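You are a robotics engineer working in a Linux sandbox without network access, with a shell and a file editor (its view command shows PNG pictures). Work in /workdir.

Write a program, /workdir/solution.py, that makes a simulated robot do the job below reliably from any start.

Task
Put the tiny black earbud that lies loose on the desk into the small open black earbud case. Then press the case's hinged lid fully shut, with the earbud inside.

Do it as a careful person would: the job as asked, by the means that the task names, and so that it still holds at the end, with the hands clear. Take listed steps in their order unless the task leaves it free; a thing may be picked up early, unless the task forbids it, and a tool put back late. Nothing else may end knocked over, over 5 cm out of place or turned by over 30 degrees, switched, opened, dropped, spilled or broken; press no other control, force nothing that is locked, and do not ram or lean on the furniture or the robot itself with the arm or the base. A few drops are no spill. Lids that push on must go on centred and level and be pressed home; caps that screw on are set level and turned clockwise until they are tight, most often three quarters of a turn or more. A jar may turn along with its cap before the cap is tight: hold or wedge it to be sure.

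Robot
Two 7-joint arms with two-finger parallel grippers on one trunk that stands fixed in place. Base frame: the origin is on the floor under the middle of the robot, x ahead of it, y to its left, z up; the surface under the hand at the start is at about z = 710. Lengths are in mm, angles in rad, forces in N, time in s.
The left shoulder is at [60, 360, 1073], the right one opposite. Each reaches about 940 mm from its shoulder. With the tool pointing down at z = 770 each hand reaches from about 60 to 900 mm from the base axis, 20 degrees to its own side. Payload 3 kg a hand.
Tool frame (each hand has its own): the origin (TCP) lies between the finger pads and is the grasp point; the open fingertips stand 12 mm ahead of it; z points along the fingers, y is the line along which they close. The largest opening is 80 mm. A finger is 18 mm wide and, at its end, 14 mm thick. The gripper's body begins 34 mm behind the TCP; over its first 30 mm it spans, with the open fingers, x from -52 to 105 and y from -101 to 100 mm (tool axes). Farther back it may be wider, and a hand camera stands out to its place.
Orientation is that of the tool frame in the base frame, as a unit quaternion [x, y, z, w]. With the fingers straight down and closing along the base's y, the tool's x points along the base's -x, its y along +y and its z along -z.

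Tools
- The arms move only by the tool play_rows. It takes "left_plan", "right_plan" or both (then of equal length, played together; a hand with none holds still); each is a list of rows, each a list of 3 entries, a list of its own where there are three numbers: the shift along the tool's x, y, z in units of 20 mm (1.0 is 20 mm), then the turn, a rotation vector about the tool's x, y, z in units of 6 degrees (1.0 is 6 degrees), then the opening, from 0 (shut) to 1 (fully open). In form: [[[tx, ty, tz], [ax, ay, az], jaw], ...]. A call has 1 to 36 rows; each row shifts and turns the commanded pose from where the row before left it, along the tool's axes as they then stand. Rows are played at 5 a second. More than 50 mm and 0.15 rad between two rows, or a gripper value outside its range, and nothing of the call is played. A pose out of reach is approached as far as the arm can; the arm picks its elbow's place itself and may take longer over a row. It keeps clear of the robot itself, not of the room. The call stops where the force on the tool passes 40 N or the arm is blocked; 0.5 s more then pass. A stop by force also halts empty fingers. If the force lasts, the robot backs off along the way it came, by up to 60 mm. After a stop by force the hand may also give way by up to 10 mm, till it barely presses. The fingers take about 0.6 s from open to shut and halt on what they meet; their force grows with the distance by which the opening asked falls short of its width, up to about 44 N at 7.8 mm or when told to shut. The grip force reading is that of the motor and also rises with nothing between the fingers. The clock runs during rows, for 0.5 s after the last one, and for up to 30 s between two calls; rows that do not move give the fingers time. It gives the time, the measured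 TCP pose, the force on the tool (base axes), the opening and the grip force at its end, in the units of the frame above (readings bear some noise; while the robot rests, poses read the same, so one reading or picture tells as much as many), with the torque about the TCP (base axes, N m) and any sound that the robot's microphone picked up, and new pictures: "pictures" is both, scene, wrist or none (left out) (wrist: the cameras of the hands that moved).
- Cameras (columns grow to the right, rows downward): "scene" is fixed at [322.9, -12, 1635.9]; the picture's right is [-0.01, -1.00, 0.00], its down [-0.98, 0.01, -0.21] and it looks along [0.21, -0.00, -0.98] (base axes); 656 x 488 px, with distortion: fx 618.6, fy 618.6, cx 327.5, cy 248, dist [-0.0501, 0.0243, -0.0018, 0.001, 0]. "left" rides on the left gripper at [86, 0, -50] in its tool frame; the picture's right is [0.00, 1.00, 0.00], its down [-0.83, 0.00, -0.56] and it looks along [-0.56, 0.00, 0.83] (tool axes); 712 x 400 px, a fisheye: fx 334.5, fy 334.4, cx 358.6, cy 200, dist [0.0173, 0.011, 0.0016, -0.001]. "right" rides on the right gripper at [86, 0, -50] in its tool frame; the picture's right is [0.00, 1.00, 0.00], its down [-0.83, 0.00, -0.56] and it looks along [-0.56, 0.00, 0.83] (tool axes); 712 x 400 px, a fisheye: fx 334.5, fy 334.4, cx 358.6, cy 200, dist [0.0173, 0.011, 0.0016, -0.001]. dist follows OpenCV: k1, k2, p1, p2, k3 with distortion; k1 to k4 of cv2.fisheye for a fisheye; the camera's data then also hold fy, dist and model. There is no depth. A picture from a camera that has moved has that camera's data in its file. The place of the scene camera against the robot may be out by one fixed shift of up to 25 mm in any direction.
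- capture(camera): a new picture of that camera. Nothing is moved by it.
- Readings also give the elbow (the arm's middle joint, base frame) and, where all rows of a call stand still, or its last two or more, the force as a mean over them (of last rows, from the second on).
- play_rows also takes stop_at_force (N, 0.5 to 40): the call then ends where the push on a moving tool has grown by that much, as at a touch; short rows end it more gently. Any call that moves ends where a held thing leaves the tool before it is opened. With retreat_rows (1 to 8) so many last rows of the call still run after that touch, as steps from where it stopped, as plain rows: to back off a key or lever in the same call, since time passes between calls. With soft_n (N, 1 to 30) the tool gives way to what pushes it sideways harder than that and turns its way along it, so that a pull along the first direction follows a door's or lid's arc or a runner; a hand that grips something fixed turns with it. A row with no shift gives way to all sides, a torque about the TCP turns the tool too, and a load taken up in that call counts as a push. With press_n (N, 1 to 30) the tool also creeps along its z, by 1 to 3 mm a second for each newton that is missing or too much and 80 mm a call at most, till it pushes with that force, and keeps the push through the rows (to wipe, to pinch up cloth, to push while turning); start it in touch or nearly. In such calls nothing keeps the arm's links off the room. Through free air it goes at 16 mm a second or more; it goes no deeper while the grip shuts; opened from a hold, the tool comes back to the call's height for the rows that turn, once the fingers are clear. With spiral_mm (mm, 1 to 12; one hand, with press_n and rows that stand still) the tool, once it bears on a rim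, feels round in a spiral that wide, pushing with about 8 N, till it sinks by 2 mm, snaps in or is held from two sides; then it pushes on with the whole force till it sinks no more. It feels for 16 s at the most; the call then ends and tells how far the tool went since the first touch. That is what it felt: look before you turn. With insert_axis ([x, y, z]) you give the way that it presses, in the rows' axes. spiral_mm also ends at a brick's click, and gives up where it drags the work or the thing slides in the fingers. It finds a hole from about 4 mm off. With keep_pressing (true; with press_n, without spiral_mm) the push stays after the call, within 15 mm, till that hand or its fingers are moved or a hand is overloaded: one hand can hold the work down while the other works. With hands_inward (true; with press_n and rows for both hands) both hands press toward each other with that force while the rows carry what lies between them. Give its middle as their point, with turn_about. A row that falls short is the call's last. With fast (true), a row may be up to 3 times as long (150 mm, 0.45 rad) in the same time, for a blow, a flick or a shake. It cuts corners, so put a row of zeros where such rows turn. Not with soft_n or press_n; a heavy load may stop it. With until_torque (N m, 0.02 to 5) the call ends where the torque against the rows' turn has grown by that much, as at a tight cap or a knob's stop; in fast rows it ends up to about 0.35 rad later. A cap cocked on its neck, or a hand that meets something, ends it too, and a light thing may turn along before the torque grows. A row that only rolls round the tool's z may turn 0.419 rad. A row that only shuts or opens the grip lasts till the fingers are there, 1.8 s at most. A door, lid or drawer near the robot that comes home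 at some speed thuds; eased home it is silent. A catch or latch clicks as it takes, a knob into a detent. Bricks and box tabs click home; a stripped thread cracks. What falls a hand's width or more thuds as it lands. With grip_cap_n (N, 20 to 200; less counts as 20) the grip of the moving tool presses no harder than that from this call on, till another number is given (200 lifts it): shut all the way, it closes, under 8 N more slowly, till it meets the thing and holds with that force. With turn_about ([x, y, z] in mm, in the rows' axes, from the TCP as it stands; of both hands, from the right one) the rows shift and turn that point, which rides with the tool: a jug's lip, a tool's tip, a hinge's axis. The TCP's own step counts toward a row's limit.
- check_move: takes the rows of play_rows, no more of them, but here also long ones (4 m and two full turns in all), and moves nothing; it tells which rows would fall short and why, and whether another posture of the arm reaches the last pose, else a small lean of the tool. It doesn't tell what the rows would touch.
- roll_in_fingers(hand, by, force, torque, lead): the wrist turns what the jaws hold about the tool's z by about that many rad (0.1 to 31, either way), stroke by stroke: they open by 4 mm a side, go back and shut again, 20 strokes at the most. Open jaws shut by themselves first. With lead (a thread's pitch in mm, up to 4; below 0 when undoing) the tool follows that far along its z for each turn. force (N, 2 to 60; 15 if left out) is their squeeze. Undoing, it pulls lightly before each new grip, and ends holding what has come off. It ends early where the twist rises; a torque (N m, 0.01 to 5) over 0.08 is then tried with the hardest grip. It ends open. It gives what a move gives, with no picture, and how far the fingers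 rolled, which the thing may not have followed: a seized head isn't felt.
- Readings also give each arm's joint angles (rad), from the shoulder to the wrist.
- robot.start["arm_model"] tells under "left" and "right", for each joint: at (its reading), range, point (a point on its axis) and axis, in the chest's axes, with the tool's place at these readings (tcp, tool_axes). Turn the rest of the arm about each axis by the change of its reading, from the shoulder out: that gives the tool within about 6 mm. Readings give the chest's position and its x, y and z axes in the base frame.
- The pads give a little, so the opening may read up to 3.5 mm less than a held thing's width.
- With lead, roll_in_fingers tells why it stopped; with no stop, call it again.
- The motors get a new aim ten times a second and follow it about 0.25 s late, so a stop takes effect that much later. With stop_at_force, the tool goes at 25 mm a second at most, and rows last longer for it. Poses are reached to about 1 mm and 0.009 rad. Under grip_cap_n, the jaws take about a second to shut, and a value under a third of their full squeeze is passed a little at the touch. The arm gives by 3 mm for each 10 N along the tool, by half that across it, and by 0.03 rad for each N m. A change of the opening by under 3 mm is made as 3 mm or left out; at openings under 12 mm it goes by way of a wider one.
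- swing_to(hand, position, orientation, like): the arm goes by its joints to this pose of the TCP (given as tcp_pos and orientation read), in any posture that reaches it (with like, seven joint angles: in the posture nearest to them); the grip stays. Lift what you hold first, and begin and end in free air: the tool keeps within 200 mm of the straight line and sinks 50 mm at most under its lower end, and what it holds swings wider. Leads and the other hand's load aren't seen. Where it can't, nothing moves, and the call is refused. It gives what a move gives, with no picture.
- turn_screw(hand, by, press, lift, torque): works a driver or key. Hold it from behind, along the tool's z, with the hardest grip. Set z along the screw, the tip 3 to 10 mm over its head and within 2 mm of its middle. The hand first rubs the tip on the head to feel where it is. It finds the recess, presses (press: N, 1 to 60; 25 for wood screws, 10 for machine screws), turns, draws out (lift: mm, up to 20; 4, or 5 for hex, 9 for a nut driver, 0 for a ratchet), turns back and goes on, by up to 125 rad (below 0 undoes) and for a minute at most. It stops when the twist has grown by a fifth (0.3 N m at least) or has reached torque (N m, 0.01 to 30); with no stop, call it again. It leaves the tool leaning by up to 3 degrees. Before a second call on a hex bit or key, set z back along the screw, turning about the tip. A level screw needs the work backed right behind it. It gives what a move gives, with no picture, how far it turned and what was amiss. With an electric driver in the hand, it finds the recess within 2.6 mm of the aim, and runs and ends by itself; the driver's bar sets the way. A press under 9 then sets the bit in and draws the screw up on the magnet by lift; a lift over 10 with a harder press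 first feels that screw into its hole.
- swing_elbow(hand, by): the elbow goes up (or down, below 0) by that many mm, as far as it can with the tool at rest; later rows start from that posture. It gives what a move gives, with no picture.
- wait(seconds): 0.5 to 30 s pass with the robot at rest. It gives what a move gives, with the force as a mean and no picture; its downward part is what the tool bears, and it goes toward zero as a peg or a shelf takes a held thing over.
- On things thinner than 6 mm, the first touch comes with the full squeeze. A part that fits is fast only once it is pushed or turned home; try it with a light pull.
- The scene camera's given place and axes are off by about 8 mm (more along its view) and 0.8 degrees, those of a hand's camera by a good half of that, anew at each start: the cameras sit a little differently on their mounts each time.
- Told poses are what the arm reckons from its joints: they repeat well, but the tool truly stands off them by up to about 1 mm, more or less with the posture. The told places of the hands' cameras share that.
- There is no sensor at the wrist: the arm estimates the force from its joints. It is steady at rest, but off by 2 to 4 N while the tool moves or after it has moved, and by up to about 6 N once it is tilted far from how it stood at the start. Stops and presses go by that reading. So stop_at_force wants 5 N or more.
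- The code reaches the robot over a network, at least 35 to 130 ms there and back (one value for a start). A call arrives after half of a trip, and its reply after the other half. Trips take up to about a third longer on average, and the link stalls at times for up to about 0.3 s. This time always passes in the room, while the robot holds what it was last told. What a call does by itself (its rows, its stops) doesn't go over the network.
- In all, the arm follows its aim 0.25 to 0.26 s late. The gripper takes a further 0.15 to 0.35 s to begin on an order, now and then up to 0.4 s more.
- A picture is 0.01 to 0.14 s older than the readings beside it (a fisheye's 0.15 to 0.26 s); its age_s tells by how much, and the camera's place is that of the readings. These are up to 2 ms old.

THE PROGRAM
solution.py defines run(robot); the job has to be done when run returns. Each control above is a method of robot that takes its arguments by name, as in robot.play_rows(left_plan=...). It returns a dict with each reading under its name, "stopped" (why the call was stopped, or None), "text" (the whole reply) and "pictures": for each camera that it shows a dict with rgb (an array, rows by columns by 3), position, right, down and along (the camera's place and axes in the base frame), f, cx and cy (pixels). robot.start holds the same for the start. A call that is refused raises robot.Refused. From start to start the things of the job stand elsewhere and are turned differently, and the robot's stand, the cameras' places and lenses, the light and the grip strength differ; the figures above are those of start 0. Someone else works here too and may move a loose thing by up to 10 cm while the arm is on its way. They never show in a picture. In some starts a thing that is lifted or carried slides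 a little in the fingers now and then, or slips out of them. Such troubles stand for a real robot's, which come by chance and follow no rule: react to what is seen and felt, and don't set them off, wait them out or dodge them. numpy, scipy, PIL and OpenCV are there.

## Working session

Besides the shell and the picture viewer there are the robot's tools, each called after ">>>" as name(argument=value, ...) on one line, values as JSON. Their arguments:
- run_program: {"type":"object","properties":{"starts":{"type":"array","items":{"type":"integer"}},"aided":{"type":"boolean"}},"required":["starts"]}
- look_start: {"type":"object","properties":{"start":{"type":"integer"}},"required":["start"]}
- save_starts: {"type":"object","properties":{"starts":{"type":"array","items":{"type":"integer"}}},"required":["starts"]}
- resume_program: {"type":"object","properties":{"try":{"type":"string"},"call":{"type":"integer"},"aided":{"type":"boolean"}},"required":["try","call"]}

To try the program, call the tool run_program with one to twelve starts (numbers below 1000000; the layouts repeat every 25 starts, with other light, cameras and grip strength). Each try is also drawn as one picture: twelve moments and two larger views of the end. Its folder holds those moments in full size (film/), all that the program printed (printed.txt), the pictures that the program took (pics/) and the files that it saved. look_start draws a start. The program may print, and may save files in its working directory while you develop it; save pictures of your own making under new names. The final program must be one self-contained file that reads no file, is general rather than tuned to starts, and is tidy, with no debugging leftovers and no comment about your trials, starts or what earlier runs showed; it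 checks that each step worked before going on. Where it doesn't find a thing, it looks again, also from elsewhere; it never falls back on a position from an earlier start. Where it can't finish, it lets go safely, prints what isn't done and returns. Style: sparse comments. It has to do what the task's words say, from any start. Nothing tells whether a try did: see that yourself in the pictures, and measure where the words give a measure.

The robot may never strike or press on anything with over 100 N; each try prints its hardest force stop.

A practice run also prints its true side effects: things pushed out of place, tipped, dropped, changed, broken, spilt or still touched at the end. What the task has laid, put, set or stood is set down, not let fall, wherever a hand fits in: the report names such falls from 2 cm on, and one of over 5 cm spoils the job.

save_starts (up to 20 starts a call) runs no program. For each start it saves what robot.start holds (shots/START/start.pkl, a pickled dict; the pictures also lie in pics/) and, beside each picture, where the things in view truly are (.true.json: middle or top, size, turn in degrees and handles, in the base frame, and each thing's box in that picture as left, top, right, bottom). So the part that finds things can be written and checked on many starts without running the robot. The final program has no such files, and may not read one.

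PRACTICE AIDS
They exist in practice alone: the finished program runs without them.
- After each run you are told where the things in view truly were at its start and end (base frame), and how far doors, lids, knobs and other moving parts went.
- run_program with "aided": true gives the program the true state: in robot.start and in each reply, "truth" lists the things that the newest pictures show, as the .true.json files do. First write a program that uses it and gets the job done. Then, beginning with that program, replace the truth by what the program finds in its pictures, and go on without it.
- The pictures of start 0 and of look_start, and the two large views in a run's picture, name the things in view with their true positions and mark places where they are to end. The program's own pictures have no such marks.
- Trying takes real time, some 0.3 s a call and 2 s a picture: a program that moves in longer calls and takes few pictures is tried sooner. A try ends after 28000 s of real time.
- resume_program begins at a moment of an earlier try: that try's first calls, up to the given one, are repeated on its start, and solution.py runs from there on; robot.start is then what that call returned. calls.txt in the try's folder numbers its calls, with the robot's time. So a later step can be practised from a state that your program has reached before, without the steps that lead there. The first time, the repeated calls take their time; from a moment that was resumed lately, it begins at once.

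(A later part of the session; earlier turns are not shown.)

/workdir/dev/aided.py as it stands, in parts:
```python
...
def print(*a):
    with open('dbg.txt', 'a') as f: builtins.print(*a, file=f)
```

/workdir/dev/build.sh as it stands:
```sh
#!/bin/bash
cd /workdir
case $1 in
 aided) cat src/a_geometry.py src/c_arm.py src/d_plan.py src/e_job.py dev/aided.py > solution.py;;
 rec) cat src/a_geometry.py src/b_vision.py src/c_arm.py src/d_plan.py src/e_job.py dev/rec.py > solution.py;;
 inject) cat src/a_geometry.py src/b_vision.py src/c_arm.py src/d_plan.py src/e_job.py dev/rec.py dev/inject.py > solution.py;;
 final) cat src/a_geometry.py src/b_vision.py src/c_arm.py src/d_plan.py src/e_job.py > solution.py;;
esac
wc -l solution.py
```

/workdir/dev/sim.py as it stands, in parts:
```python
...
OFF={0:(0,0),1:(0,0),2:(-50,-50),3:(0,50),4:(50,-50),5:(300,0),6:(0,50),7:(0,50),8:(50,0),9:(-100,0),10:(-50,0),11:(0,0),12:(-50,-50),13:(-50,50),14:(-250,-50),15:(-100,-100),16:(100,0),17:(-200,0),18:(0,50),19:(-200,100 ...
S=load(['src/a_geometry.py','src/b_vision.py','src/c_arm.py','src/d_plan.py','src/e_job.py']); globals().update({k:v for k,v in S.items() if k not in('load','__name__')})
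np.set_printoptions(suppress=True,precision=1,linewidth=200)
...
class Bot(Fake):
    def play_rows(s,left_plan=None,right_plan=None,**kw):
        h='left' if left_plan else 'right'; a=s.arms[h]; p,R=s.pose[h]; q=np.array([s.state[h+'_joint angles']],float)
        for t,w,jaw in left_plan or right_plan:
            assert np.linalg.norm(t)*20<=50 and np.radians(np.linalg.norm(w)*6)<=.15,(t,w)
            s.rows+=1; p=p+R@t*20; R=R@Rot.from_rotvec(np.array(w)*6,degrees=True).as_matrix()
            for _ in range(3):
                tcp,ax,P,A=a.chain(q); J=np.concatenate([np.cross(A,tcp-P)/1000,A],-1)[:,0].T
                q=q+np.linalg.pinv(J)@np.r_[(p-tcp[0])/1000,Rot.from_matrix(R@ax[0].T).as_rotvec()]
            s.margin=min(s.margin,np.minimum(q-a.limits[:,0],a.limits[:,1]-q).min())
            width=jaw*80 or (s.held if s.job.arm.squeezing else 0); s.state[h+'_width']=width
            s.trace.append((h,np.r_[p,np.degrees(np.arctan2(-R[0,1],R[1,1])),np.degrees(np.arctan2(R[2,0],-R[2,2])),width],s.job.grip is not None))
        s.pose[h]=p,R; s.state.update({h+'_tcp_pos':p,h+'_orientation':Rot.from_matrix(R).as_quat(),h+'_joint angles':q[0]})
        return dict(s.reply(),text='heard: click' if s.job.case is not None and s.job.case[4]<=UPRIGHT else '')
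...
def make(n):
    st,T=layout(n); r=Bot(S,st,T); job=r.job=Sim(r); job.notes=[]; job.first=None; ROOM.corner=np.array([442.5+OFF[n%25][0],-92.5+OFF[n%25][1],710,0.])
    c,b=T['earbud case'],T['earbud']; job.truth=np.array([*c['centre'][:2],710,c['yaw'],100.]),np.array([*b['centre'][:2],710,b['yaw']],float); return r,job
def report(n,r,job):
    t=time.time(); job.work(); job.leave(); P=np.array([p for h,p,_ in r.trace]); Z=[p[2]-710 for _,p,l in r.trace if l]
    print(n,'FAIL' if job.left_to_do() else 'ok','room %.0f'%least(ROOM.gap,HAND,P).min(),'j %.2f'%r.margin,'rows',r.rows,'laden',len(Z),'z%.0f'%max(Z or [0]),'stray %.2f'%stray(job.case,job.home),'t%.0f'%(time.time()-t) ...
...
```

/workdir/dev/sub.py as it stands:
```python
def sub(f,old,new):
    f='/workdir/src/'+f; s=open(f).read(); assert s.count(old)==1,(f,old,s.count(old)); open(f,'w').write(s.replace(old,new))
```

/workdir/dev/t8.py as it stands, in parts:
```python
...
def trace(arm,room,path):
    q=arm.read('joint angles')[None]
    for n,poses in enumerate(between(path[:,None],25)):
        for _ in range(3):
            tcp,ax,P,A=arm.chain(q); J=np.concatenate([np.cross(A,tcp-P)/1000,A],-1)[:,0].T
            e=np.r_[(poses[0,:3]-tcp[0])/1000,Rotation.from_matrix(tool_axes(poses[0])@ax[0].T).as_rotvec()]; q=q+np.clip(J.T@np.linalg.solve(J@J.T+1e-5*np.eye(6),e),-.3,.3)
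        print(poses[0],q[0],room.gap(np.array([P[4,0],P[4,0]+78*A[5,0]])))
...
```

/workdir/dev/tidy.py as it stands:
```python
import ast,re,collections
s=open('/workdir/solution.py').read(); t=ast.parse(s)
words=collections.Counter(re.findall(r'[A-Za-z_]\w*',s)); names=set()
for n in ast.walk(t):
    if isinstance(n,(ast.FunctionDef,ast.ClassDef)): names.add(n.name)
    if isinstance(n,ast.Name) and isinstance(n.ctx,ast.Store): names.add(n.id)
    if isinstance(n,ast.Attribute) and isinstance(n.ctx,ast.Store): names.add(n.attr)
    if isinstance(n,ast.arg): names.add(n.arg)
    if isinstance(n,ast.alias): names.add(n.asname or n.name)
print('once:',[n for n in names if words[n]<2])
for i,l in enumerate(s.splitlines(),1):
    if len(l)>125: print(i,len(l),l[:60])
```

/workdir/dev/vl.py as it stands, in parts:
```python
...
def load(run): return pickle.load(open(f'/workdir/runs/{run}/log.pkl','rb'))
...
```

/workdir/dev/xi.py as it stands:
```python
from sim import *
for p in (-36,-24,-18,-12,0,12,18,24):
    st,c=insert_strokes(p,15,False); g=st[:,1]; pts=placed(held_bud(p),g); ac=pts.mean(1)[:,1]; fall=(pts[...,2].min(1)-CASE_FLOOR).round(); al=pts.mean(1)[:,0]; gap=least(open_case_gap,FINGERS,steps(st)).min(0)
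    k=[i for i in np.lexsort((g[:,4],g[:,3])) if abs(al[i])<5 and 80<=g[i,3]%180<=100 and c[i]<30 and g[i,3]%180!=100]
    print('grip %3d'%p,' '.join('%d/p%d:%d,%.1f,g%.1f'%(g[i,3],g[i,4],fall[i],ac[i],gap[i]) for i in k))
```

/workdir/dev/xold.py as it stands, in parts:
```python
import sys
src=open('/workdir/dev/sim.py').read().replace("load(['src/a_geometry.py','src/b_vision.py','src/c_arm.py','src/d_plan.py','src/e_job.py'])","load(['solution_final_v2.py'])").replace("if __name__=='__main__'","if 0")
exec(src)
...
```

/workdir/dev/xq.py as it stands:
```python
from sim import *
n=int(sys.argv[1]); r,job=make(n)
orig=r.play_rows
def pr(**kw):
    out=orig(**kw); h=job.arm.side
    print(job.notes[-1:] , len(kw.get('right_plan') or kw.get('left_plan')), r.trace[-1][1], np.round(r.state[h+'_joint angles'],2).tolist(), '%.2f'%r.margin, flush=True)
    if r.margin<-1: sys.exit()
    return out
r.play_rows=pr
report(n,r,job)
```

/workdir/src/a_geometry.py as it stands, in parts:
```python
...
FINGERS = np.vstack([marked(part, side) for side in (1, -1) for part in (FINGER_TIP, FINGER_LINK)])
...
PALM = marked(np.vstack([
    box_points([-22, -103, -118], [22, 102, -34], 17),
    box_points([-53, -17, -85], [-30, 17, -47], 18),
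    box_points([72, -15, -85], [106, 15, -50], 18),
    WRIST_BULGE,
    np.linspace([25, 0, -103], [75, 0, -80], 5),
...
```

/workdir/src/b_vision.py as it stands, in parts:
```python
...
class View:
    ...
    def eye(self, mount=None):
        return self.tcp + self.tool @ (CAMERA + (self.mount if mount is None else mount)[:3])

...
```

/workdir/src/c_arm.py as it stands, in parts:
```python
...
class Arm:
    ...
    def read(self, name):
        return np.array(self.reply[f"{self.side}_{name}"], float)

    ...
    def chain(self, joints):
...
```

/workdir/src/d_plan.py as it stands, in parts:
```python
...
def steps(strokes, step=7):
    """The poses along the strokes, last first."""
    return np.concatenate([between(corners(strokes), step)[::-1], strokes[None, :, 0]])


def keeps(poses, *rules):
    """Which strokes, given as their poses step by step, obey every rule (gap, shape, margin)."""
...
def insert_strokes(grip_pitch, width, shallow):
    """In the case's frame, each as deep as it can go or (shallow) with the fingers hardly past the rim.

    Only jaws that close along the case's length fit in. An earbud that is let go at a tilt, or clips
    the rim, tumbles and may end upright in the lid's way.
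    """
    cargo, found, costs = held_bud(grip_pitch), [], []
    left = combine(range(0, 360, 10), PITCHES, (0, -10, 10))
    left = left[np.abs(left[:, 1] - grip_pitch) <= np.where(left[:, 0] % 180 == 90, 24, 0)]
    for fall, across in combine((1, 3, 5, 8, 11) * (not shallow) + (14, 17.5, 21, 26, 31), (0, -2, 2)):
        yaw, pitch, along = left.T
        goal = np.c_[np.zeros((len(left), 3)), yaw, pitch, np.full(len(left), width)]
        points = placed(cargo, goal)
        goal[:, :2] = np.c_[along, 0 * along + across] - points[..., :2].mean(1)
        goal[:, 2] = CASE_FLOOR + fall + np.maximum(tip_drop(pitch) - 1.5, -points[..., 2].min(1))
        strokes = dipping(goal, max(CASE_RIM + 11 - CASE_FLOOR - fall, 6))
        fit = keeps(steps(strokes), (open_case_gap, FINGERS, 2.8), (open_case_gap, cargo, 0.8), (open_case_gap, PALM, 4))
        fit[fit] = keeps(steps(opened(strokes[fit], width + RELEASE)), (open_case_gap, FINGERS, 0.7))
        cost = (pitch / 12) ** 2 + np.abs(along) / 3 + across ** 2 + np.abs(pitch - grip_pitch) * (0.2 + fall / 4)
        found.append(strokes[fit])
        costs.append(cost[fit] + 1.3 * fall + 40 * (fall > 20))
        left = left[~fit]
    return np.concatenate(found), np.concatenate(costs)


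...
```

```bash
cd /workdir/dev; export OMP_NUM_THREADS=1; cat /tmp/sb.txt | tail -n +6; pkill -f "sim.py 1 3"; sleep 1; (timeout 500 python xq.py 11 > /tmp/q11.txt 2>&1 &); timeout 500 python sim.py 13 15 17 19 21 23; cut -c1-170 /tmp/q11.txt
```

```text
13 ok room 15 j 0.32 rows 288 laden 34 z47 stray 0.00 t16 grip[p-12 r24 o46 d-1] put[p-12 r21 fall3 tilt0 ac0 y90] shut[p-36 r23] shut[p-12 r25]
15 ok room 16 j 0.13 rows 282 laden 38 z83 stray 0.00 t18 grip[p24 r16 o80 d-14] put[p24 r22 fall18 tilt0 ac-0 y90] shut[p-12 r23] shut[p0 r29]
17 ok room 13 j 0.12 rows 479 laden 68 z49 stray 0.00 t15 grip[p42 r13 o64 d13] LAY gripL[p18 r22 o46 d-6] putL[p18 r30 fall14 tilt0 ac-2 y-100] shutL[p0 r22] shutL[p0 r30]
19 ok room 13 j 0.31 rows 355 laden 34 z48 stray 0.78 t20 draw[p0 r20 45mm] grip[p-18 r22 o64 d16] put[p0 r17 fall1 tilt18 ac0 y-90] shut[p0 r29] shut[p0 r36]
21 ok room 9 j 0.22 rows 467 laden 32 z48 stray 0.70 t48 draw[p6 r13 30mm] draw[p-24 r15 105mm] grip[p-12 r74 o46 d4] put[p-12 r16 fall3 tilt0 ac0 y90] shut[p0 r12] shut[p-18 r25] put[p-18 r9]
23 ok room 9 j 0.28 rows 307 laden 54 z52 stray 0.00 t12 grip[p-30 r9 o80 d-18] put[p-24 r25 fall11 tilt6 ac-0 y90] shut[p-36 r22] shut[p-36 r23]
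[] 13 [ 390. -440. 1080.   -0.   -0.   80.] [0.16, -0.72, -0.36, 2.66, -0.25, 1.17, -0.01] 0.37
[] 6 [ 390.  440. 1080.   -0.    0.   80.] [0.16, -0.72, -0.36, 2.66, -0.25, 1.17, -0.01] 0.37
[] 12 [ 420. -150. 1090.   90.   20.   80.] [0.75, -0.29, -0.1, 2.31, -0.31, 1.35, -0.8] 0.37
[] 16 [ 529.3   17.5 1022.2   -0.    20.    44. ] [0.72, 0.38, -0.13, 1.64, 0.24, 1.42, 0.52] 0.37
[] 14 [572.5 -55.7 925.6  90.    0.   10. ] [0.54, 0.32, -0.0, 2.03, 0.0, 0.78, -1.04] 0.37
[] 23 [484.6  81.4 751.8 -11.  -42.   80. ] [2.03, 1.4, -0.99, 1.99, 1.06, 0.31, 0.75] 0.32
[] 2 [484.6  81.4 751.8 -11.  -42.   80. ] [2.03, 1.4, -0.99, 1.99, 1.06, 0.31, 0.75] 0.32
['draw[p-42 r18 135mm]'] 4 [498.7  78.7 735.8 -11.  -42.   80. ] [1.97, 1.43, -0.97, 1.95, 1.07, 0.29, 0.74] 0.30
['draw[p-42 r18 135mm]'] 22 [449.6 -49.  751.8 -11.  -42.   80. ] [1.73, 0.99, -0.6, 2.29, 1.38, -0.25, 0.19] 0.25
['draw[p-42 r18 135mm]'] 8 [452.1  18.4 813.8 -11.   -8.   60. ] [1.87, 0.83, -1.02, 2.2, 1.04, 0.65, 0.33] 0.25
['draw[p-42 r18 135mm]'] 24 [605.  -28.  756.3 -84.   42.   46. ] [1.06, 0.96, -0.73, 1.83, 1.72, 1.15, 0.78] 0.25
['draw[p-42 r18 135mm]'] 2 [605.  -28.  756.3 -84.   42.   46. ] [1.06, 0.96, -0.73, 1.83, 1.72, 1.15, 0.78] 0.25
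['grip[p42 r27 o46 d3]'] 5 [605.  -28.  726.3 -84.   42.   46. ] [1.04, 1.03, -0.7, 1.79, 1.76, 1.14, 0.75] 0.25
['grip[p42 r27 o46 d3]'] 10 [605.  -28.  726.3 -84.   42.   15. ] [1.04, 1.03, -0.7, 1.79, 1.76, 1.14, 0.75] 0.25
['grip[p42 r27 o46 d3]'] 5 [605.  -28.  756.3 -84.   42.   15. ] [1.06, 0.96, -0.73, 1.83, 1.72, 1.15, 0.78] 0.25
['grip[p42 r27 o46 d3]'] 36 [ 483.9 -127.7  750.8  116.3   30.8   15. ] [1.65, 0.91, -0.87, 2.31, 0.41, 0.45, -1.5] 0.25
['grip[p42 r27 o46 d3]'] 20 [473.8  23.6 757.3 137.3  42.   15. ] [1.9, 1.14, -0.95, 2.05, 0.31, 0.57, -1.47] 0.25
['grip[p42 r27 o46 d3]'] 2 [473.8  23.6 757.3 137.3  42.   15. ] [1.9, 1.14, -0.95, 2.05, 0.31, 0.57, -1.47] 0.25
['put[p42 r19 fall8 tilt0 ac-0 y-90]'] 5 [486.7  11.6 737.8 137.3  42.   15. ] [1.84, 1.18, -0.92, 2.03, 0.32, 0.52, -1.48] 0.25
['put[p42 r19 fall8 tilt0 ac-0 y-90]'] 5 [486.7  11.6 737.8 137.3  42.   20. ] [1.84, 1.18, -0.92, 2.03, 0.32, 0.52, -1.48] 0.25
['put[p42 r19 fall8 tilt0 ac-0 y-90]'] 5 [473.8  23.6 757.3 137.3  42.   20. ] [1.9, 1.14, -0.95, 2.05, 0.31, 0.57, -1.47] 0.25
['put[p42 r19 fall8 tilt0 ac-0 y-90]'] 13 [ 465.8  -10.9  815.2 -132.7   27.    60. ] [0.83, 0.49, -0.3, 2.42, -0.87, -0.32, -2.47] 0.20
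['put[p42 r19 fall8 tilt0 ac-0 y-90]'] 9 [ 447.9    1.8  793.4 -102.7   -0.    80. ] [-0.08, 0.66, 0.77, 2.21, -0.86, 0.6, -3.16] 0.20
['put[p42 r19 fall8 tilt0 ac-0 y-90]'] 2 [ 447.9    1.8  793.4 -102.7   -0.    80. ] [-0.08, 0.66, 0.77, 2.21, -0.86, 0.6, -3.16] 0.20
['shut[p0 r26]'] 6 [ 447.9    1.8  774.8 -102.7   -0.    80. ] [-0.05, 0.7, 0.73, 2.19, -0.9, 0.58, -3.13] 0.20
['shut[p0 r26]'] 35 [ 424.4   23.6  771.9 -102.7   -0.    80. ] [0.01, 0.71, 0.73, 2.19, -0.91, 0.58, -3.06] 0.20
['shut[p0 r26]'] 3 [ 424.6   23.4  785.4 -102.7   -0.    80. ] [-0.02, 0.68, 0.76, 2.21, -0.88, 0.59, -3.08] 0.20
['shut[p0 r26]'] 7 [ 479.9  -18.3  815.2 -102.7   27.    60. ] [-0.31, 0.7, 0.75, 2.34, -1.03, 0.04, -3.21] 0.20
['shut[p0 r26]'] 6 [ 454.6    9.3  786.3 -102.7   -0.    80. ] [-0.06, 0.7, 0.76, 2.17, -0.88, 0.61, -3.15] 0.20
['shut[p0 r26]'] 2 [ 454.6    9.3  786.3 -102.7   -0.    80. ] [-0.06, 0.7, 0.76, 2.17, -0.88, 0.61, -3.15] 0.20
['shut[p0 r23]'] 33 [ 440.7   22.1  751.8 -102.7   -0.    80. ] [0.03, 0.77, 0.69, 2.14, -0.95, 0.57, -3.07] 0.20
['shut[p0 r23]'] 5 [ 441.3   21.6  778.3 -102.7   -0.    80. ] [-0.02, 0.72, 0.74, 2.17, -0.9, 0.61, -3.1] 0.20
['shut[p0 r23]'] 6 [ 479.9  -18.3  815.2 -102.7   27.    60. ] [-0.32, 0.7, 0.75, 2.34, -1.04, 0.04, -3.2] 0.20
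['shut[p0 r23]'] 33 [464.8 -12.  763.8  47.3 -24.   58. ] [0.41, 0.63, 0.38, 2.4, 0.54, -0.32, -0.69] 0.20
['shut[p0 r23]'] 2 [464.8 -12.  763.8  47.3 -24.   58. ] [0.41, 0.63, 0.38, 2.4, 0.54, -0.32, -0.69] 0.20
['put[p-24 r12]'] 6 [475.8  -0.1 727.5  47.3 -24.   58. ] [0.44, 0.75, 0.35, 2.3, 0.52, -0.34, -0.7] 0.20
['put[p-24 r12]'] 10 [475.8  -0.1 727.5  47.3 -24.   35. ] [0.44, 0.75, 0.35, 2.3, 0.52, -0.34, -0.7] 0.20
['put[p-24 r12]'] 21 [478.3 106.6 735.5  19.  -24.   35. ] [1.47, 0.92, -0.48, 1.96, 1.0, 0.06, -0.1] 0.20
['put[p-24 r12]'] 3 [478.3 106.6 727.5  19.  -24.   35. ] [1.45, 0.94, -0.46, 1.95, 1.0, 0.05, -0.11] 0.20
['put[p-24 r12]'] 5 [478.3 106.6 727.5  19.  -24.   58. ] [1.45, 0.94, -0.46, 1.95, 1.0, 0.05, -0.11] 0.20
['put[p-24 r12]'] 6 [463.1 101.3 763.8  19.  -24.   58. ] [1.54, 0.84, -0.53, 2.05, 0.98, 0.08, -0.08] 0.20
['put[p-24 r12]'] 4 [451.8  97.5 810.4  19.  -13.   60. ] [1.66, 0.73, -0.73, 2.09, 0.82, 0.41, 0.03] 0.20
['put[p-24 r12]'] 29 [ 390. -440. 1080.   -0.   20.   80.] [2.34, 0.51, -2.6, 2.44, 0.13, 1.48, -0.4] 0.20
11 ok room 12 j 0.20 rows 485 laden 73 z53 stray 0.70 t103 draw[p-42 r18 135mm] grip[p42 r27 o46 d3] put[p42 r19 fall8 tilt0 ac-0 y-90] shut[p0 r26] shut[p0 r23] put[p-24
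```

```bash
cd /workdir/dev; export OMP_NUM_THREADS=1; cat > xq2.py <<'E'
from sim import *
last=int(sys.argv[-1])
for n in map(int,sys.argv[1:]):
    r,job=make(n)
    if n==last:
        orig=r.play_rows
        def pr(**kw):
            h=job.arm.side; key=list(k for k in kw if k.endswith('plan'))[0]; log=[]
            for row in kw[key]:
                out=orig(**{key:[row]}); log.append((r.trace[-1][1], np.round(r.state[h+'_joint angles'],2).tolist(), '%.2f'%r.margin))
            if r.margin<0.0:
                print(job.notes); [print(*l) for l in log]; sys.exit()
            return out
        r.play_rows=pr
    report(n,r,job)
E
(timeout 570 python xq2.py 1 3 5 7 9 11 > /tmp/q11.txt 2>&1 &); timeout 570 python xq2.py 0 2 4 6 8 10 12 14 16 | tail -n +9 | cut -c1-200;  tail -n +6 /tmp/q11.txt | cut -c1-200
```

```text
['draw[p-48 r20 105mm]', 'grip[p-12 r23 o46 d-6]']
[686.  -17.6 755.1 160.5 -12.7  15. ] [0.44, 1.04, 0.04, 1.24, 0.15, 1.02, -2.43] 0.24
[682.1 -19.2 755.1 153.  -13.4  15. ] [0.44, 1.02, 0.03, 1.29, 0.19, 0.98, -2.33] 0.24
[678.1 -20.8 755.1 145.5 -14.1  15. ] [0.44, 0.99, 0.03, 1.35, 0.24, 0.94, -2.24] 0.24
[674.2 -22.3 755.1 138.1 -14.8  15. ] [0.44, 0.97, 0.02, 1.4, 0.28, 0.89, -2.15] 0.24
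[670.2 -23.9 755.2 130.6 -15.4  15. ] [0.44, 0.94, 0.02, 1.46, 0.33, 0.84, -2.06] 0.24
[666.3 -25.5 755.2 123.1 -16.1  15. ] [0.44, 0.92, 0.01, 1.51, 0.38, 0.79, -1.98] 0.24
[662.3 -27.1 755.2 115.6 -16.8  15. ] [0.45, 0.89, 0.01, 1.57, 0.43, 0.73, -1.89] 0.24
[658.4 -28.7 755.2 108.1 -17.5  15. ] [0.46, 0.87, 0.01, 1.62, 0.49, 0.67, -1.82] 0.24
[654.4 -30.3 755.2 100.6 -18.2  15. ] [0.46, 0.85, 0.01, 1.67, 0.54, 0.6, -1.74] 0.24
[650.5 -31.8 755.3  93.2 -18.9  15. ] [0.47, 0.83, 0.01, 1.72, 0.6, 0.53, -1.66] 0.24
[646.5 -33.4 755.3  85.7 -19.6  15. ] [0.48, 0.81, 0.01, 1.77, 0.66, 0.46, -1.59] 0.24
[642.5 -35.  755.3  78.2 -20.3  15. ] [0.5, 0.8, 0.01, 1.81, 0.72, 0.39, -1.51] 0.24
[638.6 -36.6 755.3  70.7 -20.9  15. ] [0.51, 0.78, 0.02, 1.84, 0.78, 0.32, -1.44] 0.24
[634.6 -38.2 755.4  63.2 -21.6  15. ] [0.53, 0.78, 0.02, 1.88, 0.85, 0.25, -1.36] 0.24
[630.7 -39.8 755.4  55.7 -22.3  15. ] [0.55, 0.77, 0.02, 1.9, 0.91, 0.18, -1.28] 0.24
[630.7 -39.8 755.4  55.7 -22.3  15. ] [0.55, 0.77, 0.02, 1.9, 0.91, 0.18, -1.28] 0.24
[617.1 -46.5 754.8  52.4 -23.   15. ] [0.53, 0.75, 0.07, 1.95, 0.97, 0.11, -1.3] 0.24
[603.6 -53.3 754.2  49.1 -23.8  15. ] [0.48, 0.73, 0.14, 2.0, 1.05, 0.03, -1.34] 0.24
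[590.1 -60.1 753.5  45.8 -24.5  15. ] [0.4, 0.73, 0.24, 2.03, 1.14, -0.06, -1.4] 0.24
[576.6 -66.8 752.9  42.4 -25.2  15. ] [0.26, 0.75, 0.42, 2.06, 1.22, -0.19, -1.49] 0.24
[563.  -73.6 752.3  39.1 -25.9  15. ] [0.03, 0.84, 0.68, 2.09, 1.2, -0.39, -1.54] 0.18
[563.  -73.6 752.3  39.1 -25.9  15. ] [0.03, 0.84, 0.68, 2.09, 1.2, -0.39, -1.54] 0.18
[564.4 -57.9 756.1  38.4 -22.8  15. ] [2.38, 1.47, -2.78, 4.3, 2.52, 0.43, -1.34] -1.27
[565.9 -42.2 759.8  37.7 -19.7  15. ] [-50.15, 8.49, -40.58, -18.37, -19.09, 2.54, 14.38] -47.29
[567.3 -26.5 763.5  36.9 -16.5  15. ] [-104.28, -60.43, -125.25, -159.46, 5.67, 59.98, -25.06] -159.57
[567.3 -26.5 763.5  36.9 -16.5  15. ] [-101.86, -61.89, -124.82, -157.81, 8.2, 54.38, -23.9] -159.57
[558.9 -17.3 760.3  33.1 -19.1  15. ] [-97.17, -62.34, -125.19, -160.0, 9.08, 53.15, -24.33] -160.10
[550.4  -8.2 757.1  29.3 -21.7  15. ] [-89.77, -60.66, -131.54, -160.05, 10.04, 51.35, -17.82] -160.16
[542.    1.  753.8  25.4 -24.2  15. ] [-94.73, -61.04, -129.05, -160.88, 4.89, 51.66, -15.46] -160.98
[542.    1.  753.8  25.4 -24.2  15. ] [-97.87, -52.54, -128.62, -160.48, 9.68, 53.38, -16.95] -160.98
[553.4  12.1 754.9  24.2 -23.7  15. ] [-98.19, -52.24, -122.29, -158.86, 16.36, 50.64, -21.97] -160.98
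[564.8  23.3 755.9  23.  -23.1  15. ] [-86.19, -56.75, -127.18, -161.39, 8.72, 58.1, -22.12] -161.50
[564.8  23.3 755.9  23.  -23.1  15. ] [-129.79, -37.39, -118.12, -229.32, 28.94, 56.12, -53.36] -229.43
[564.9  31.5 754.9  16.6 -23.1  15. ] [-138.09, -37.79, -117.16, -226.29, 28.09, 58.7, -55.44] -229.43
[565.   39.8 753.8  10.2 -23.   15. ] [-195.53, -41.83, -67.35, -236.03, 35.72, 51.81, -55.04] -236.14
[565.   48.1 752.8   3.8 -22.9  15. ] [-195.26, -41.89, -67.56, -236.82, 35.24, 51.91, -55.24] -236.92
```

```bash
cd /workdir; cat /tmp/q11.txt | tail -n +6 | cut -c1-160 | head -40; ls; ls runs 2>/dev/null | tail -5; ls runs/045* | head -20; d=$(ls -d runs/045*/*416* | head -1); ls $d; head -12 $d/calls.txt | cut -c1-250; cat dev/rec.py
```

```text
dev
dev_a.png
dev_b.png
pics
runs
shots
solution.py
solution_final_v2.py
solution_final_v3.py
solution_final_v4.py
solution_final_v5.py
src
src_bak5
src_bak6
src_bak7
src_bak8
start0
summ.py
045_start416
045_start422
045_start423
045_start424
045_start445
runs/045_start400:
calls.txt
film
film.png
pics
printed.txt
solution.py

runs/045_start404:
calls.txt
film
film.png
pics
printed.txt
solution.py

runs/045_start406:
calls.txt
film
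film.png
dev
dev_a.png
dev_b.png
pics
runs
shots
solution.py
solution_final_v2.py
solution_final_v3.py
solution_final_v4.py
solution_final_v5.py
src
src_bak5
src_bak6
src_bak7
src_bak8
start0
summ.py


# ---- dev: recording
import pickle, time
LOG = []
def dbg(*a):
    with open('dbg.txt', 'a') as f: print(*a, file=f)
np.set_printoptions(suppress=True, precision=2, linewidth=200)
def spy(name):
    f = globals()[name]
    def g(*a, **k):
        r = f(*a, **k); dbg('    ', name, len(LOG) - 1, r); return r
    globals()[name] = g
for n in ('find_case', 'find_bud', 'slip', 'filled', 'askew', 'calibrate'): spy(n)
class Tap:
    def __init__(s, robot): s.r, s.start, s.Refused, s.n, s.last = robot, robot.start, robot.Refused, 0, None
    def __getattr__(s, name):
        def call(**k):
            s.n += 1; r = s.last = getattr(s.r, name)(**k)
            if r.get('stopped'): dbg('    STOP', s.n, r['stopped'], '|', r['text'][:400].replace('\n', ' / '))
            for l in r['text'].splitlines():
                if l.startswith('heard'): dbg('    ', l)
            return r
        return call
_look, _next, _go, _feel = Job.look, Job.next_step, Job.go, Job.feel
def look(self):
    v = _look(self); r = self.robot.last; T = {t['name']: t for t in r.get('truth') or []}
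    LOG.append(dict(tag=self.step, cam=self.arm.side, pic=r['pictures'][self.arm.side], read={k: v for k, v in self.arm.reply.items() if k not in ('pictures', 'arm_model', 'truth')},
                    known={k: T.get(k) for k in ('earbud', 'earbud case', 'earbud case lid')}, corner=self.room and self.room.corner, laden=self.grip is not None, mount=self.arm.mount.copy(),
                    case=None if self.case is None else self.case.copy(), bud=None if self.bud is None else self.bud.copy()))
    if 'earbud case' in T and 'earbud case lid' in T: dbg('     truth', T['earbud case']['centre'], T['earbud case']['yaw'], T['earbud case lid']['now'], T.get('earbud', {}).get('centre'), T.get('earbud', {}).get('yaw'))
    return v
def next_step(self):
    s = _next(self); self.step = s and s.__name__; dbg(self.step, 'call', self.robot.n, 'cpu %.0f' % time.process_time(), self.room and self.room.corner if self.step == 'calibrate' else ''); return s
def go(self, ranked):
    e = _go(self, ranked); dbg('   go', self.arm.side, e and ('%.0f' % e[0], e[1][-1].round(0))); return e
def feel(self, pose):
    r = _feel(self, pose); dbg('     feel %.1f' % r); return r
Job.look, Job.next_step, Job.go, Job.feel = look, next_step, go, feel
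_play = Arm.play; MIC = {}; MOVES = []
def play(self, poses, hold=0, **o):
    p0 = self.pose.copy(); j0 = self.read('joint angles')
    try: return _play(self, poses, hold, **o)
    finally:
        MOVES.append(dict(n=self.robot.n, side=self.side, poses=np.array([p0, *poses]), j0=j0, j1=self.read('joint angles'), f=self.read('ft_force'), step=JOB[0].step, corner=JOB[0].room and JOB[0].room.corner))
        if WATCH and self.robot.start.get('truth') and JOB[0].room and least(JOB[0].room.gap, HAND, between(MOVES[-1]['poses'], 10)).min(initial=99) < 30:
            T = self.robot.r.capture(camera='scene').get('truth') or []
            now = {t['name']: t['now'] for t in T if t['name'].startswith('microphone') and 'now' in t}
            if any(abs(v - MIC.get(k, 0)) > 0.05 for k, v in now.items()): dbg('    MIC move', len(MOVES) - 1, now, MOVES[-1]['f'])
            MIC.update(now)
Arm.play = play; JOB = []; WATCH = True
_init = Job.__init__
def init(self, robot): JOB.append(self); self.step = None; _init(self, robot)
Job.__init__ = init
_run = run
def run(robot):
    try: _run(Tap(robot))
    finally: pickle.dump(LOG, open('log.pkl', 'wb')); pickle.dump(MOVES, open('moves.pkl', 'wb'))ls: cannot access 'runs/045*/*416*': No such file or directory
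head: cannot open '/calls.txt' for reading: No such file or directory
```

```bash
cd /workdir; ls runs/*/moves.pkl | wc -l; head -8 runs/045_start416/calls.txt | cut -c1-200; cd dev; cat > sg.py <<'E'
from sim import *
import glob,pickle
r,job=make(0); arms={a.side:a for a in job.arms}
def sig(a,q):
    tcp,ax,P,A=a.chain(np.atleast_2d(q)); J=np.concatenate([np.cross(A,tcp-P)/1000,A],-1).transpose(1,2,0); return np.linalg.svd(J,compute_uv=False)[:,-1]
out=[]
for f in sorted(glob.glob('/workdir/runs/*/moves.pkl')):
    M=pickle.load(open(f,'rb'))
    for m in M:
        a=arms[m['side']]; s=sig(a,np.linspace(m['j0'],m['j1'],15))
        out.append((s.min(),s[-1],f.split('/')[-2],m['n'],m['step'],np.round(m['j0'],2).tolist(),np.round(m['j1'],2).tolist()))
out.sort(key=lambda o:o[0]); print(len(out), np.percentile([o[0] for o in out],[1,5,25,50]).round(3).tolist())
for o in out[:16]: print('%.3f %.3f'%o[:2],*o[2:])
print(sig(arms['right'],np.array([[0.03,0.84,0.68,2.09,1.2,-0.39,-1.54],[0.26,0.75,0.42,2.06,1.22,-0.19,-1.49],[0.48,0.73,0.14,2.0,1.05,0.03,-1.34],[0.78, 1.0, -0.01, 1.43, 2.71, 0.03, -2.71]])).round(3).tolist())
E
python sg.py
```

```text
50
1 2.6 s play_rows
2 4.6 s play_rows
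3 7.6 s play_rows
4 8.6 s wait
5 8.7 s capture
6 14.3 s play_rows
7 15.4 s wait
8 15.5 s capture
2191 [0.046, 0.064, 0.136, 0.168]
0.009 0.104 020_start102 20 deliver [0.83, 0.65, 0.1, 2.4, 0.37, -0.35, -0.22] [-0.11, 0.97, 0.46, 1.69, -2.44, -0.17, -1.58]
0.021 0.096 024_start104 54 close [1.15, 0.59, -0.69, 2.23, -1.41, -0.24, -1.4] [0.8, 0.55, -0.31, 2.23, -1.06, 0.09, -1.49]
0.021 0.021 024_start104 51 survey [0.19, 0.58, 0.28, 2.17, -0.73, 0.25, -2.38] [1.15, 0.59, -0.7, 2.23, -1.4, -0.24, -1.4]
0.028 0.028 026_start105 32 deliver [0.68, 1.44, -0.47, 0.75, -0.1, 0.61, 1.08] [0.66, 1.49, -0.46, 0.66, -0.1, 0.64, 1.07]
0.028 0.028 026_start105 33 deliver [0.66, 1.49, -0.46, 0.66, -0.1, 0.64, 1.07] [0.66, 1.49, -0.46, 0.66, -0.1, 0.64, 1.07]
0.028 0.042 026_start105 34 deliver [0.66, 1.49, -0.46, 0.66, -0.1, 0.64, 1.07] [0.69, 1.44, -0.47, 0.76, -0.1, 0.6, 1.08]
0.034 0.106 024_start117 65 deliver [0.92, 0.43, -0.09, 2.53, -1.49, 0.07, -1.13] [1.02, 0.66, -0.35, 2.06, -2.32, -0.32, -0.87]
0.036 0.065 020_start104 69 close [0.73, 0.5, -0.2, 2.14, -1.94, 0.08, -0.89] [0.96, 0.86, -0.67, 1.83, -1.81, -0.44, -1.04]
0.038 0.038 025_start116 72 put_back [0.39, 0.88, 0.36, 1.79, 1.58, -0.07, -2.01] [0.39, 0.88, 0.36, 1.79, 1.59, -0.07, -2.01]
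0.038 0.072 025_start116 73 put_back [0.39, 0.88, 0.36, 1.79, 1.59, -0.07, -2.01] [0.85, 0.94, -0.0, 1.68, 1.24, -0.02, -1.2]
0.038 0.038 025_start116 71 put_back [0.36, 0.76, 0.37, 1.92, 1.59, -0.06, -1.99] [0.39, 0.88, 0.36, 1.79, 1.58, -0.07, -2.01]
0.040 0.040 025_start116 67 put_back [0.96, 0.62, -0.36, 1.98, 0.59, 0.52, -1.0] [0.36, 0.76, 0.38, 1.92, 1.59, -0.06, -2.0]
0.040 0.040 025_start116 70 put_back [0.36, 0.76, 0.37, 1.92, 1.59, -0.06, -1.99] [0.36, 0.76, 0.37, 1.92, 1.59, -0.06, -1.99]
0.041 0.041 026_start105 31 deliver [0.7, 1.42, -0.47, 0.79, -0.1, 0.58, 1.08] [0.68, 1.44, -0.47, 0.75, -0.1, 0.61, 1.08]
0.042 0.083 026_start105 36 survey [0.69, 1.44, -0.47, 0.76, -0.1, 0.6, 1.08] [0.42, 1.12, 0.18, 1.02, -0.84, 0.75, -1.83]
0.045 0.045 025_start118 74 put_back [1.1, 0.79, -0.18, 2.01, 1.23, -0.2, -0.59] [1.08, 0.79, -0.17, 2.01, 1.23, -0.21, -0.6]
[0.061, 0.048, 0.095, 0.109]
```

```bash
cd /workdir/dev; export OMP_NUM_THREADS=1; pkill -f xq2.py; python - <<'E'
from sub import sub
sub('d_plan.py','''        fit = keeps(steps(strokes), (open_case_gap, FINGERS, 2.8), (open_case_gap, cargo, 0.8), (open_case_gap, PALM, 4))
''','''        fit = keeps(steps(strokes), (open_case_gap, FINGERS, 2.8 if shallow or fall < 10 else 2),
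                    (open_case_gap, cargo, 0.8), (open_case_gap, PALM, 4))
''')
E
python - <<'E'
import re
s=open('/workdir/dev/sim.py').read()
s=s.replace("""            for _ in range(3):
                tcp,ax,P,A=a.chain(q); J=np.concatenate([np.cross(A,tcp-P)/1000,A],-1)[:,0].T
                q=q+np.linalg.pinv(J)@np.r_[(p-tcp[0])/1000,Rot.from_matrix(R@ax[0].T).as_rotvec()]""","""            for _ in range(12):
                tcp,ax,P,A=a.chain(q); J=np.concatenate([np.cross(A,tcp-P)/1000,A],-1)[:,0].T
                e=np.r_[(p-tcp[0])/1000,Rot.from_matrix(R@ax[0].T).as_rotvec()]
                if np.abs(e).max()<1e-4: break
                d=J.T@np.linalg.solve(J@J.T+1e-4*np.eye(6),e); q=q+d/max(np.abs(d).max()/0.15,1)""")
open('/workdir/dev/sim.py','w').write(s)
E
python xi.py; (timeout 560 python sim.py 18 16 2 12 17 23 14 > /tmp/sa.txt 2>&1 &) ; timeout 560 python sim.py 11 3 5 8 9 15 > /tmp/sb.txt 2>&1; sleep 20; cat /tmp/sa.txt /tmp/sb.txt | sort -n
```

```text
grip -36 80/p-36:11,-2.0,g2.6 90/p-36:8,-0.0,g3.3
grip -24 80/p-24:11,-2.0,g3.1 90/p-24:8,-2.0,g3.7 90/p-18:1,-2.0,g3.5 90/p-12:1,-2.0,g3.5 90/p-6:1,-2.0,g3.6 270/p-24:18,0.0,g3.6
grip -18 80/p-18:14,-0.0,g2.3 90/p-30:3,0.0,g2.8 90/p-24:5,-2.0,g3.0 90/p-18:3,-2.0,g3.2 90/p-12:1,-2.0,g3.7 90/p-6:1,-2.0,g4.6 260/p-18:17,-2.0,g3.5 270/p-18:14,0.0,g4.4 270/p0:1,-0.0,g2.9 270/p6:1,2.0,g3.7
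grip -12 80/p-12:11,-2.0,g2.5 90/p-24:3,-0.0,g3.3 90/p-18:3,-0.0,g3.5 90/p-12:3,-0.0,g3.6 90/p-6:1,-0.0,g3.7 260/p-12:14,0.0,g2.5 270/p-12:14,0.0,g3.6 270/p0:5,-0.0,g3.9 270/p6:1,-0.0,g3.0 270/p12:1,2.0,g3.7
grip   0 80/p0:11,-0.0,g2.8 90/p-18:3,-0.0,g3.2 90/p-12:3,-0.0,g3.8 90/p-6:3,-0.0,g4.3 90/p0:8,-2.0,g3.8 260/p0:11,0.0,g2.8 270/p0:8,-2.0,g3.8 270/p6:3,0.0,g4.3 270/p12:3,-0.0,g3.8 270/p18:3,-0.0,g3.2
grip  12 80/p12:14,0.0,g2.5 90/p-12:1,2.0,g3.7 90/p-6:1,-0.0,g3.0 90/p0:5,-0.0,g3.9 90/p12:14,0.0,g3.6 260/p12:11,-2.0,g2.5 270/p6:1,0.0,g3.7 270/p12:3,-0.0,g3.6 270/p18:3,-0.0,g3.5 270/p24:3,-0.0,g3.3
grip  18 80/p18:17,-2.0,g3.5 90/p-6:1,2.0,g3.7 90/p0:1,-0.0,g2.9 90/p18:14,-0.0,g4.4 260/p18:14,0.0,g2.3 270/p6:1,-2.0,g4.6 270/p12:1,-2.0,g3.7 270/p18:3,-2.0,g3.2 270/p24:5,-2.0,g3.0 270/p30:3,0.0,g2.8
grip  24 90/p24:18,-0.0,g3.6 260/p24:11,-2.0,g3.1 270/p6:1,-2.0,g3.6 270/p12:1,-2.0,g3.5 270/p18:1,-2.0,g3.5 270/p24:8,-2.0,g3.7
2 ok room 10 j 0.12 rows 423 laden 57 z52 stray 0.52 t45 draw[p-30 r23 60mm] grip[p-30 r19 o80 d10] put[p-24 r10 fall11 tilt6 ac0 y90] shut[p0 r26] shut[p0 r26] put[p6 r20]
3 ok room 17 j 0.28 rows 386 laden 26 z80 stray 0.00 t23 draw[p18 r23 60mm] grip[p-24 r62 o46 d0] put[p-24 r22 fall18 tilt0 ac-2 y-100] shut[p-30 r23] shut[p-24 r23] put[p-30 r20]
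5 ok room 5 j 0.30 rows 565 laden 73 z82 stray 0.70 t30 draw[p42 r33 45mm] gripL[p-30 r5 o80 d-15] LAY gripL[p-24 r22 o80 d6] putL[p-24 r22 fall18 tilt0 ac-2 y-80] shutL[p36 r23] shutL[p-12 r24]
8 ok room 10 j 0.36 rows 388 laden 28 z51 stray 0.70 t66 draw[p-30 r11 90mm] grip[p-12 r21 o80 d3] put[p-12 r21 fall14 tilt0 ac-0 y-80] shut[p-30 r22] shut[p-24 r24] put[p-24 r9]
9 ok room 11 j 0.35 rows 281 laden 27 z50 stray 0.00 t9 grip[p-18 r11 o64 d10] put[p-18 r21 fall18 tilt0 ac0 y-100] shut[p24 r26] shut[p24 r20]
11 ok room 10 j 0.20 rows 475 laden 68 z64 stray 0.70 t88 draw[p-42 r18 135mm] grip[p36 r25 o46 d3] put[p36 r24 fall11 tilt0 ac-2 y-80] shut[p0 r26] shut[p0 r23] put[p-24 r12]
12 ok room 20 j 0.35 rows 258 laden 34 z47 stray 0.00 t8 grip[p0 r73 o46 d1] put[p0 r21 fall11 tilt0 ac0 y80] shut[p0 r24] shut[p0 r22]
14 ok room 13 j 0.16 rows 422 laden 46 z47 stray 0.52 t39 draw[p6 r20 60mm] grip[p6 r29 o46 d31] put[p-18 r16 fall1 tilt-24 ac2 y90] shut[p0 r21] shut[p0 r25] put[p6 r24]
15 ok room 16 j 0.09 rows 294 laden 41 z76 stray 0.00 t14 grip[p24 r16 o80 d-14] put[p24 r22 fall18 tilt0 ac-0 y90] shut[p-12 r23] shut[p0 r29]
16 ok room 11 j 0.19 rows 419 laden 43 z46 stray 0.70 t37 draw[p-48 r20 60mm] grip[p-12 r29 o46 d0] put[p-12 r11 fall3 tilt0 ac-0 y90] shut[p-48 r25] shut[p-24 r22] put[p-36 r21]
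17 ok room 13 j 0.13 rows 394 laden 67 z49 stray 0.00 t12 grip[p42 r13 o64 d13] LAY grip[p-6 r29 o64 d18] put[p18 r17 fall1 tilt24 ac2 y-90] shut[p0 r30] shut[p0 r33]
18 ok room 16 j 0.11 rows 464 laden 56 z49 stray 0.52 t68 draw[p-36 r24 105mm] grip[p12 r19 o64 d13] put[p12 r19 fall18 tilt0 ac-0 y80] shut[p0 r23] shut[p0 r21] put[p-24 r19]
23 ok room 9 j 0.26 rows 312 laden 55 z48 stray 0.00 t19 grip[p-30 r9 o80 d-18] put[p-24 r25 fall11 tilt6 ac-0 y90] shut[p-36 r22] shut[p-36 r23]
```

```bash
cd /workdir; rm -rf src_bak9; cp -r src src_bak9; dev/build.sh final; python dev/tidy.py; cp solution.py solution_final_v6.py; wc -l solution.py
```

```text
1504 solution.py
once: ['run', 'data']
1504 solution.py
```

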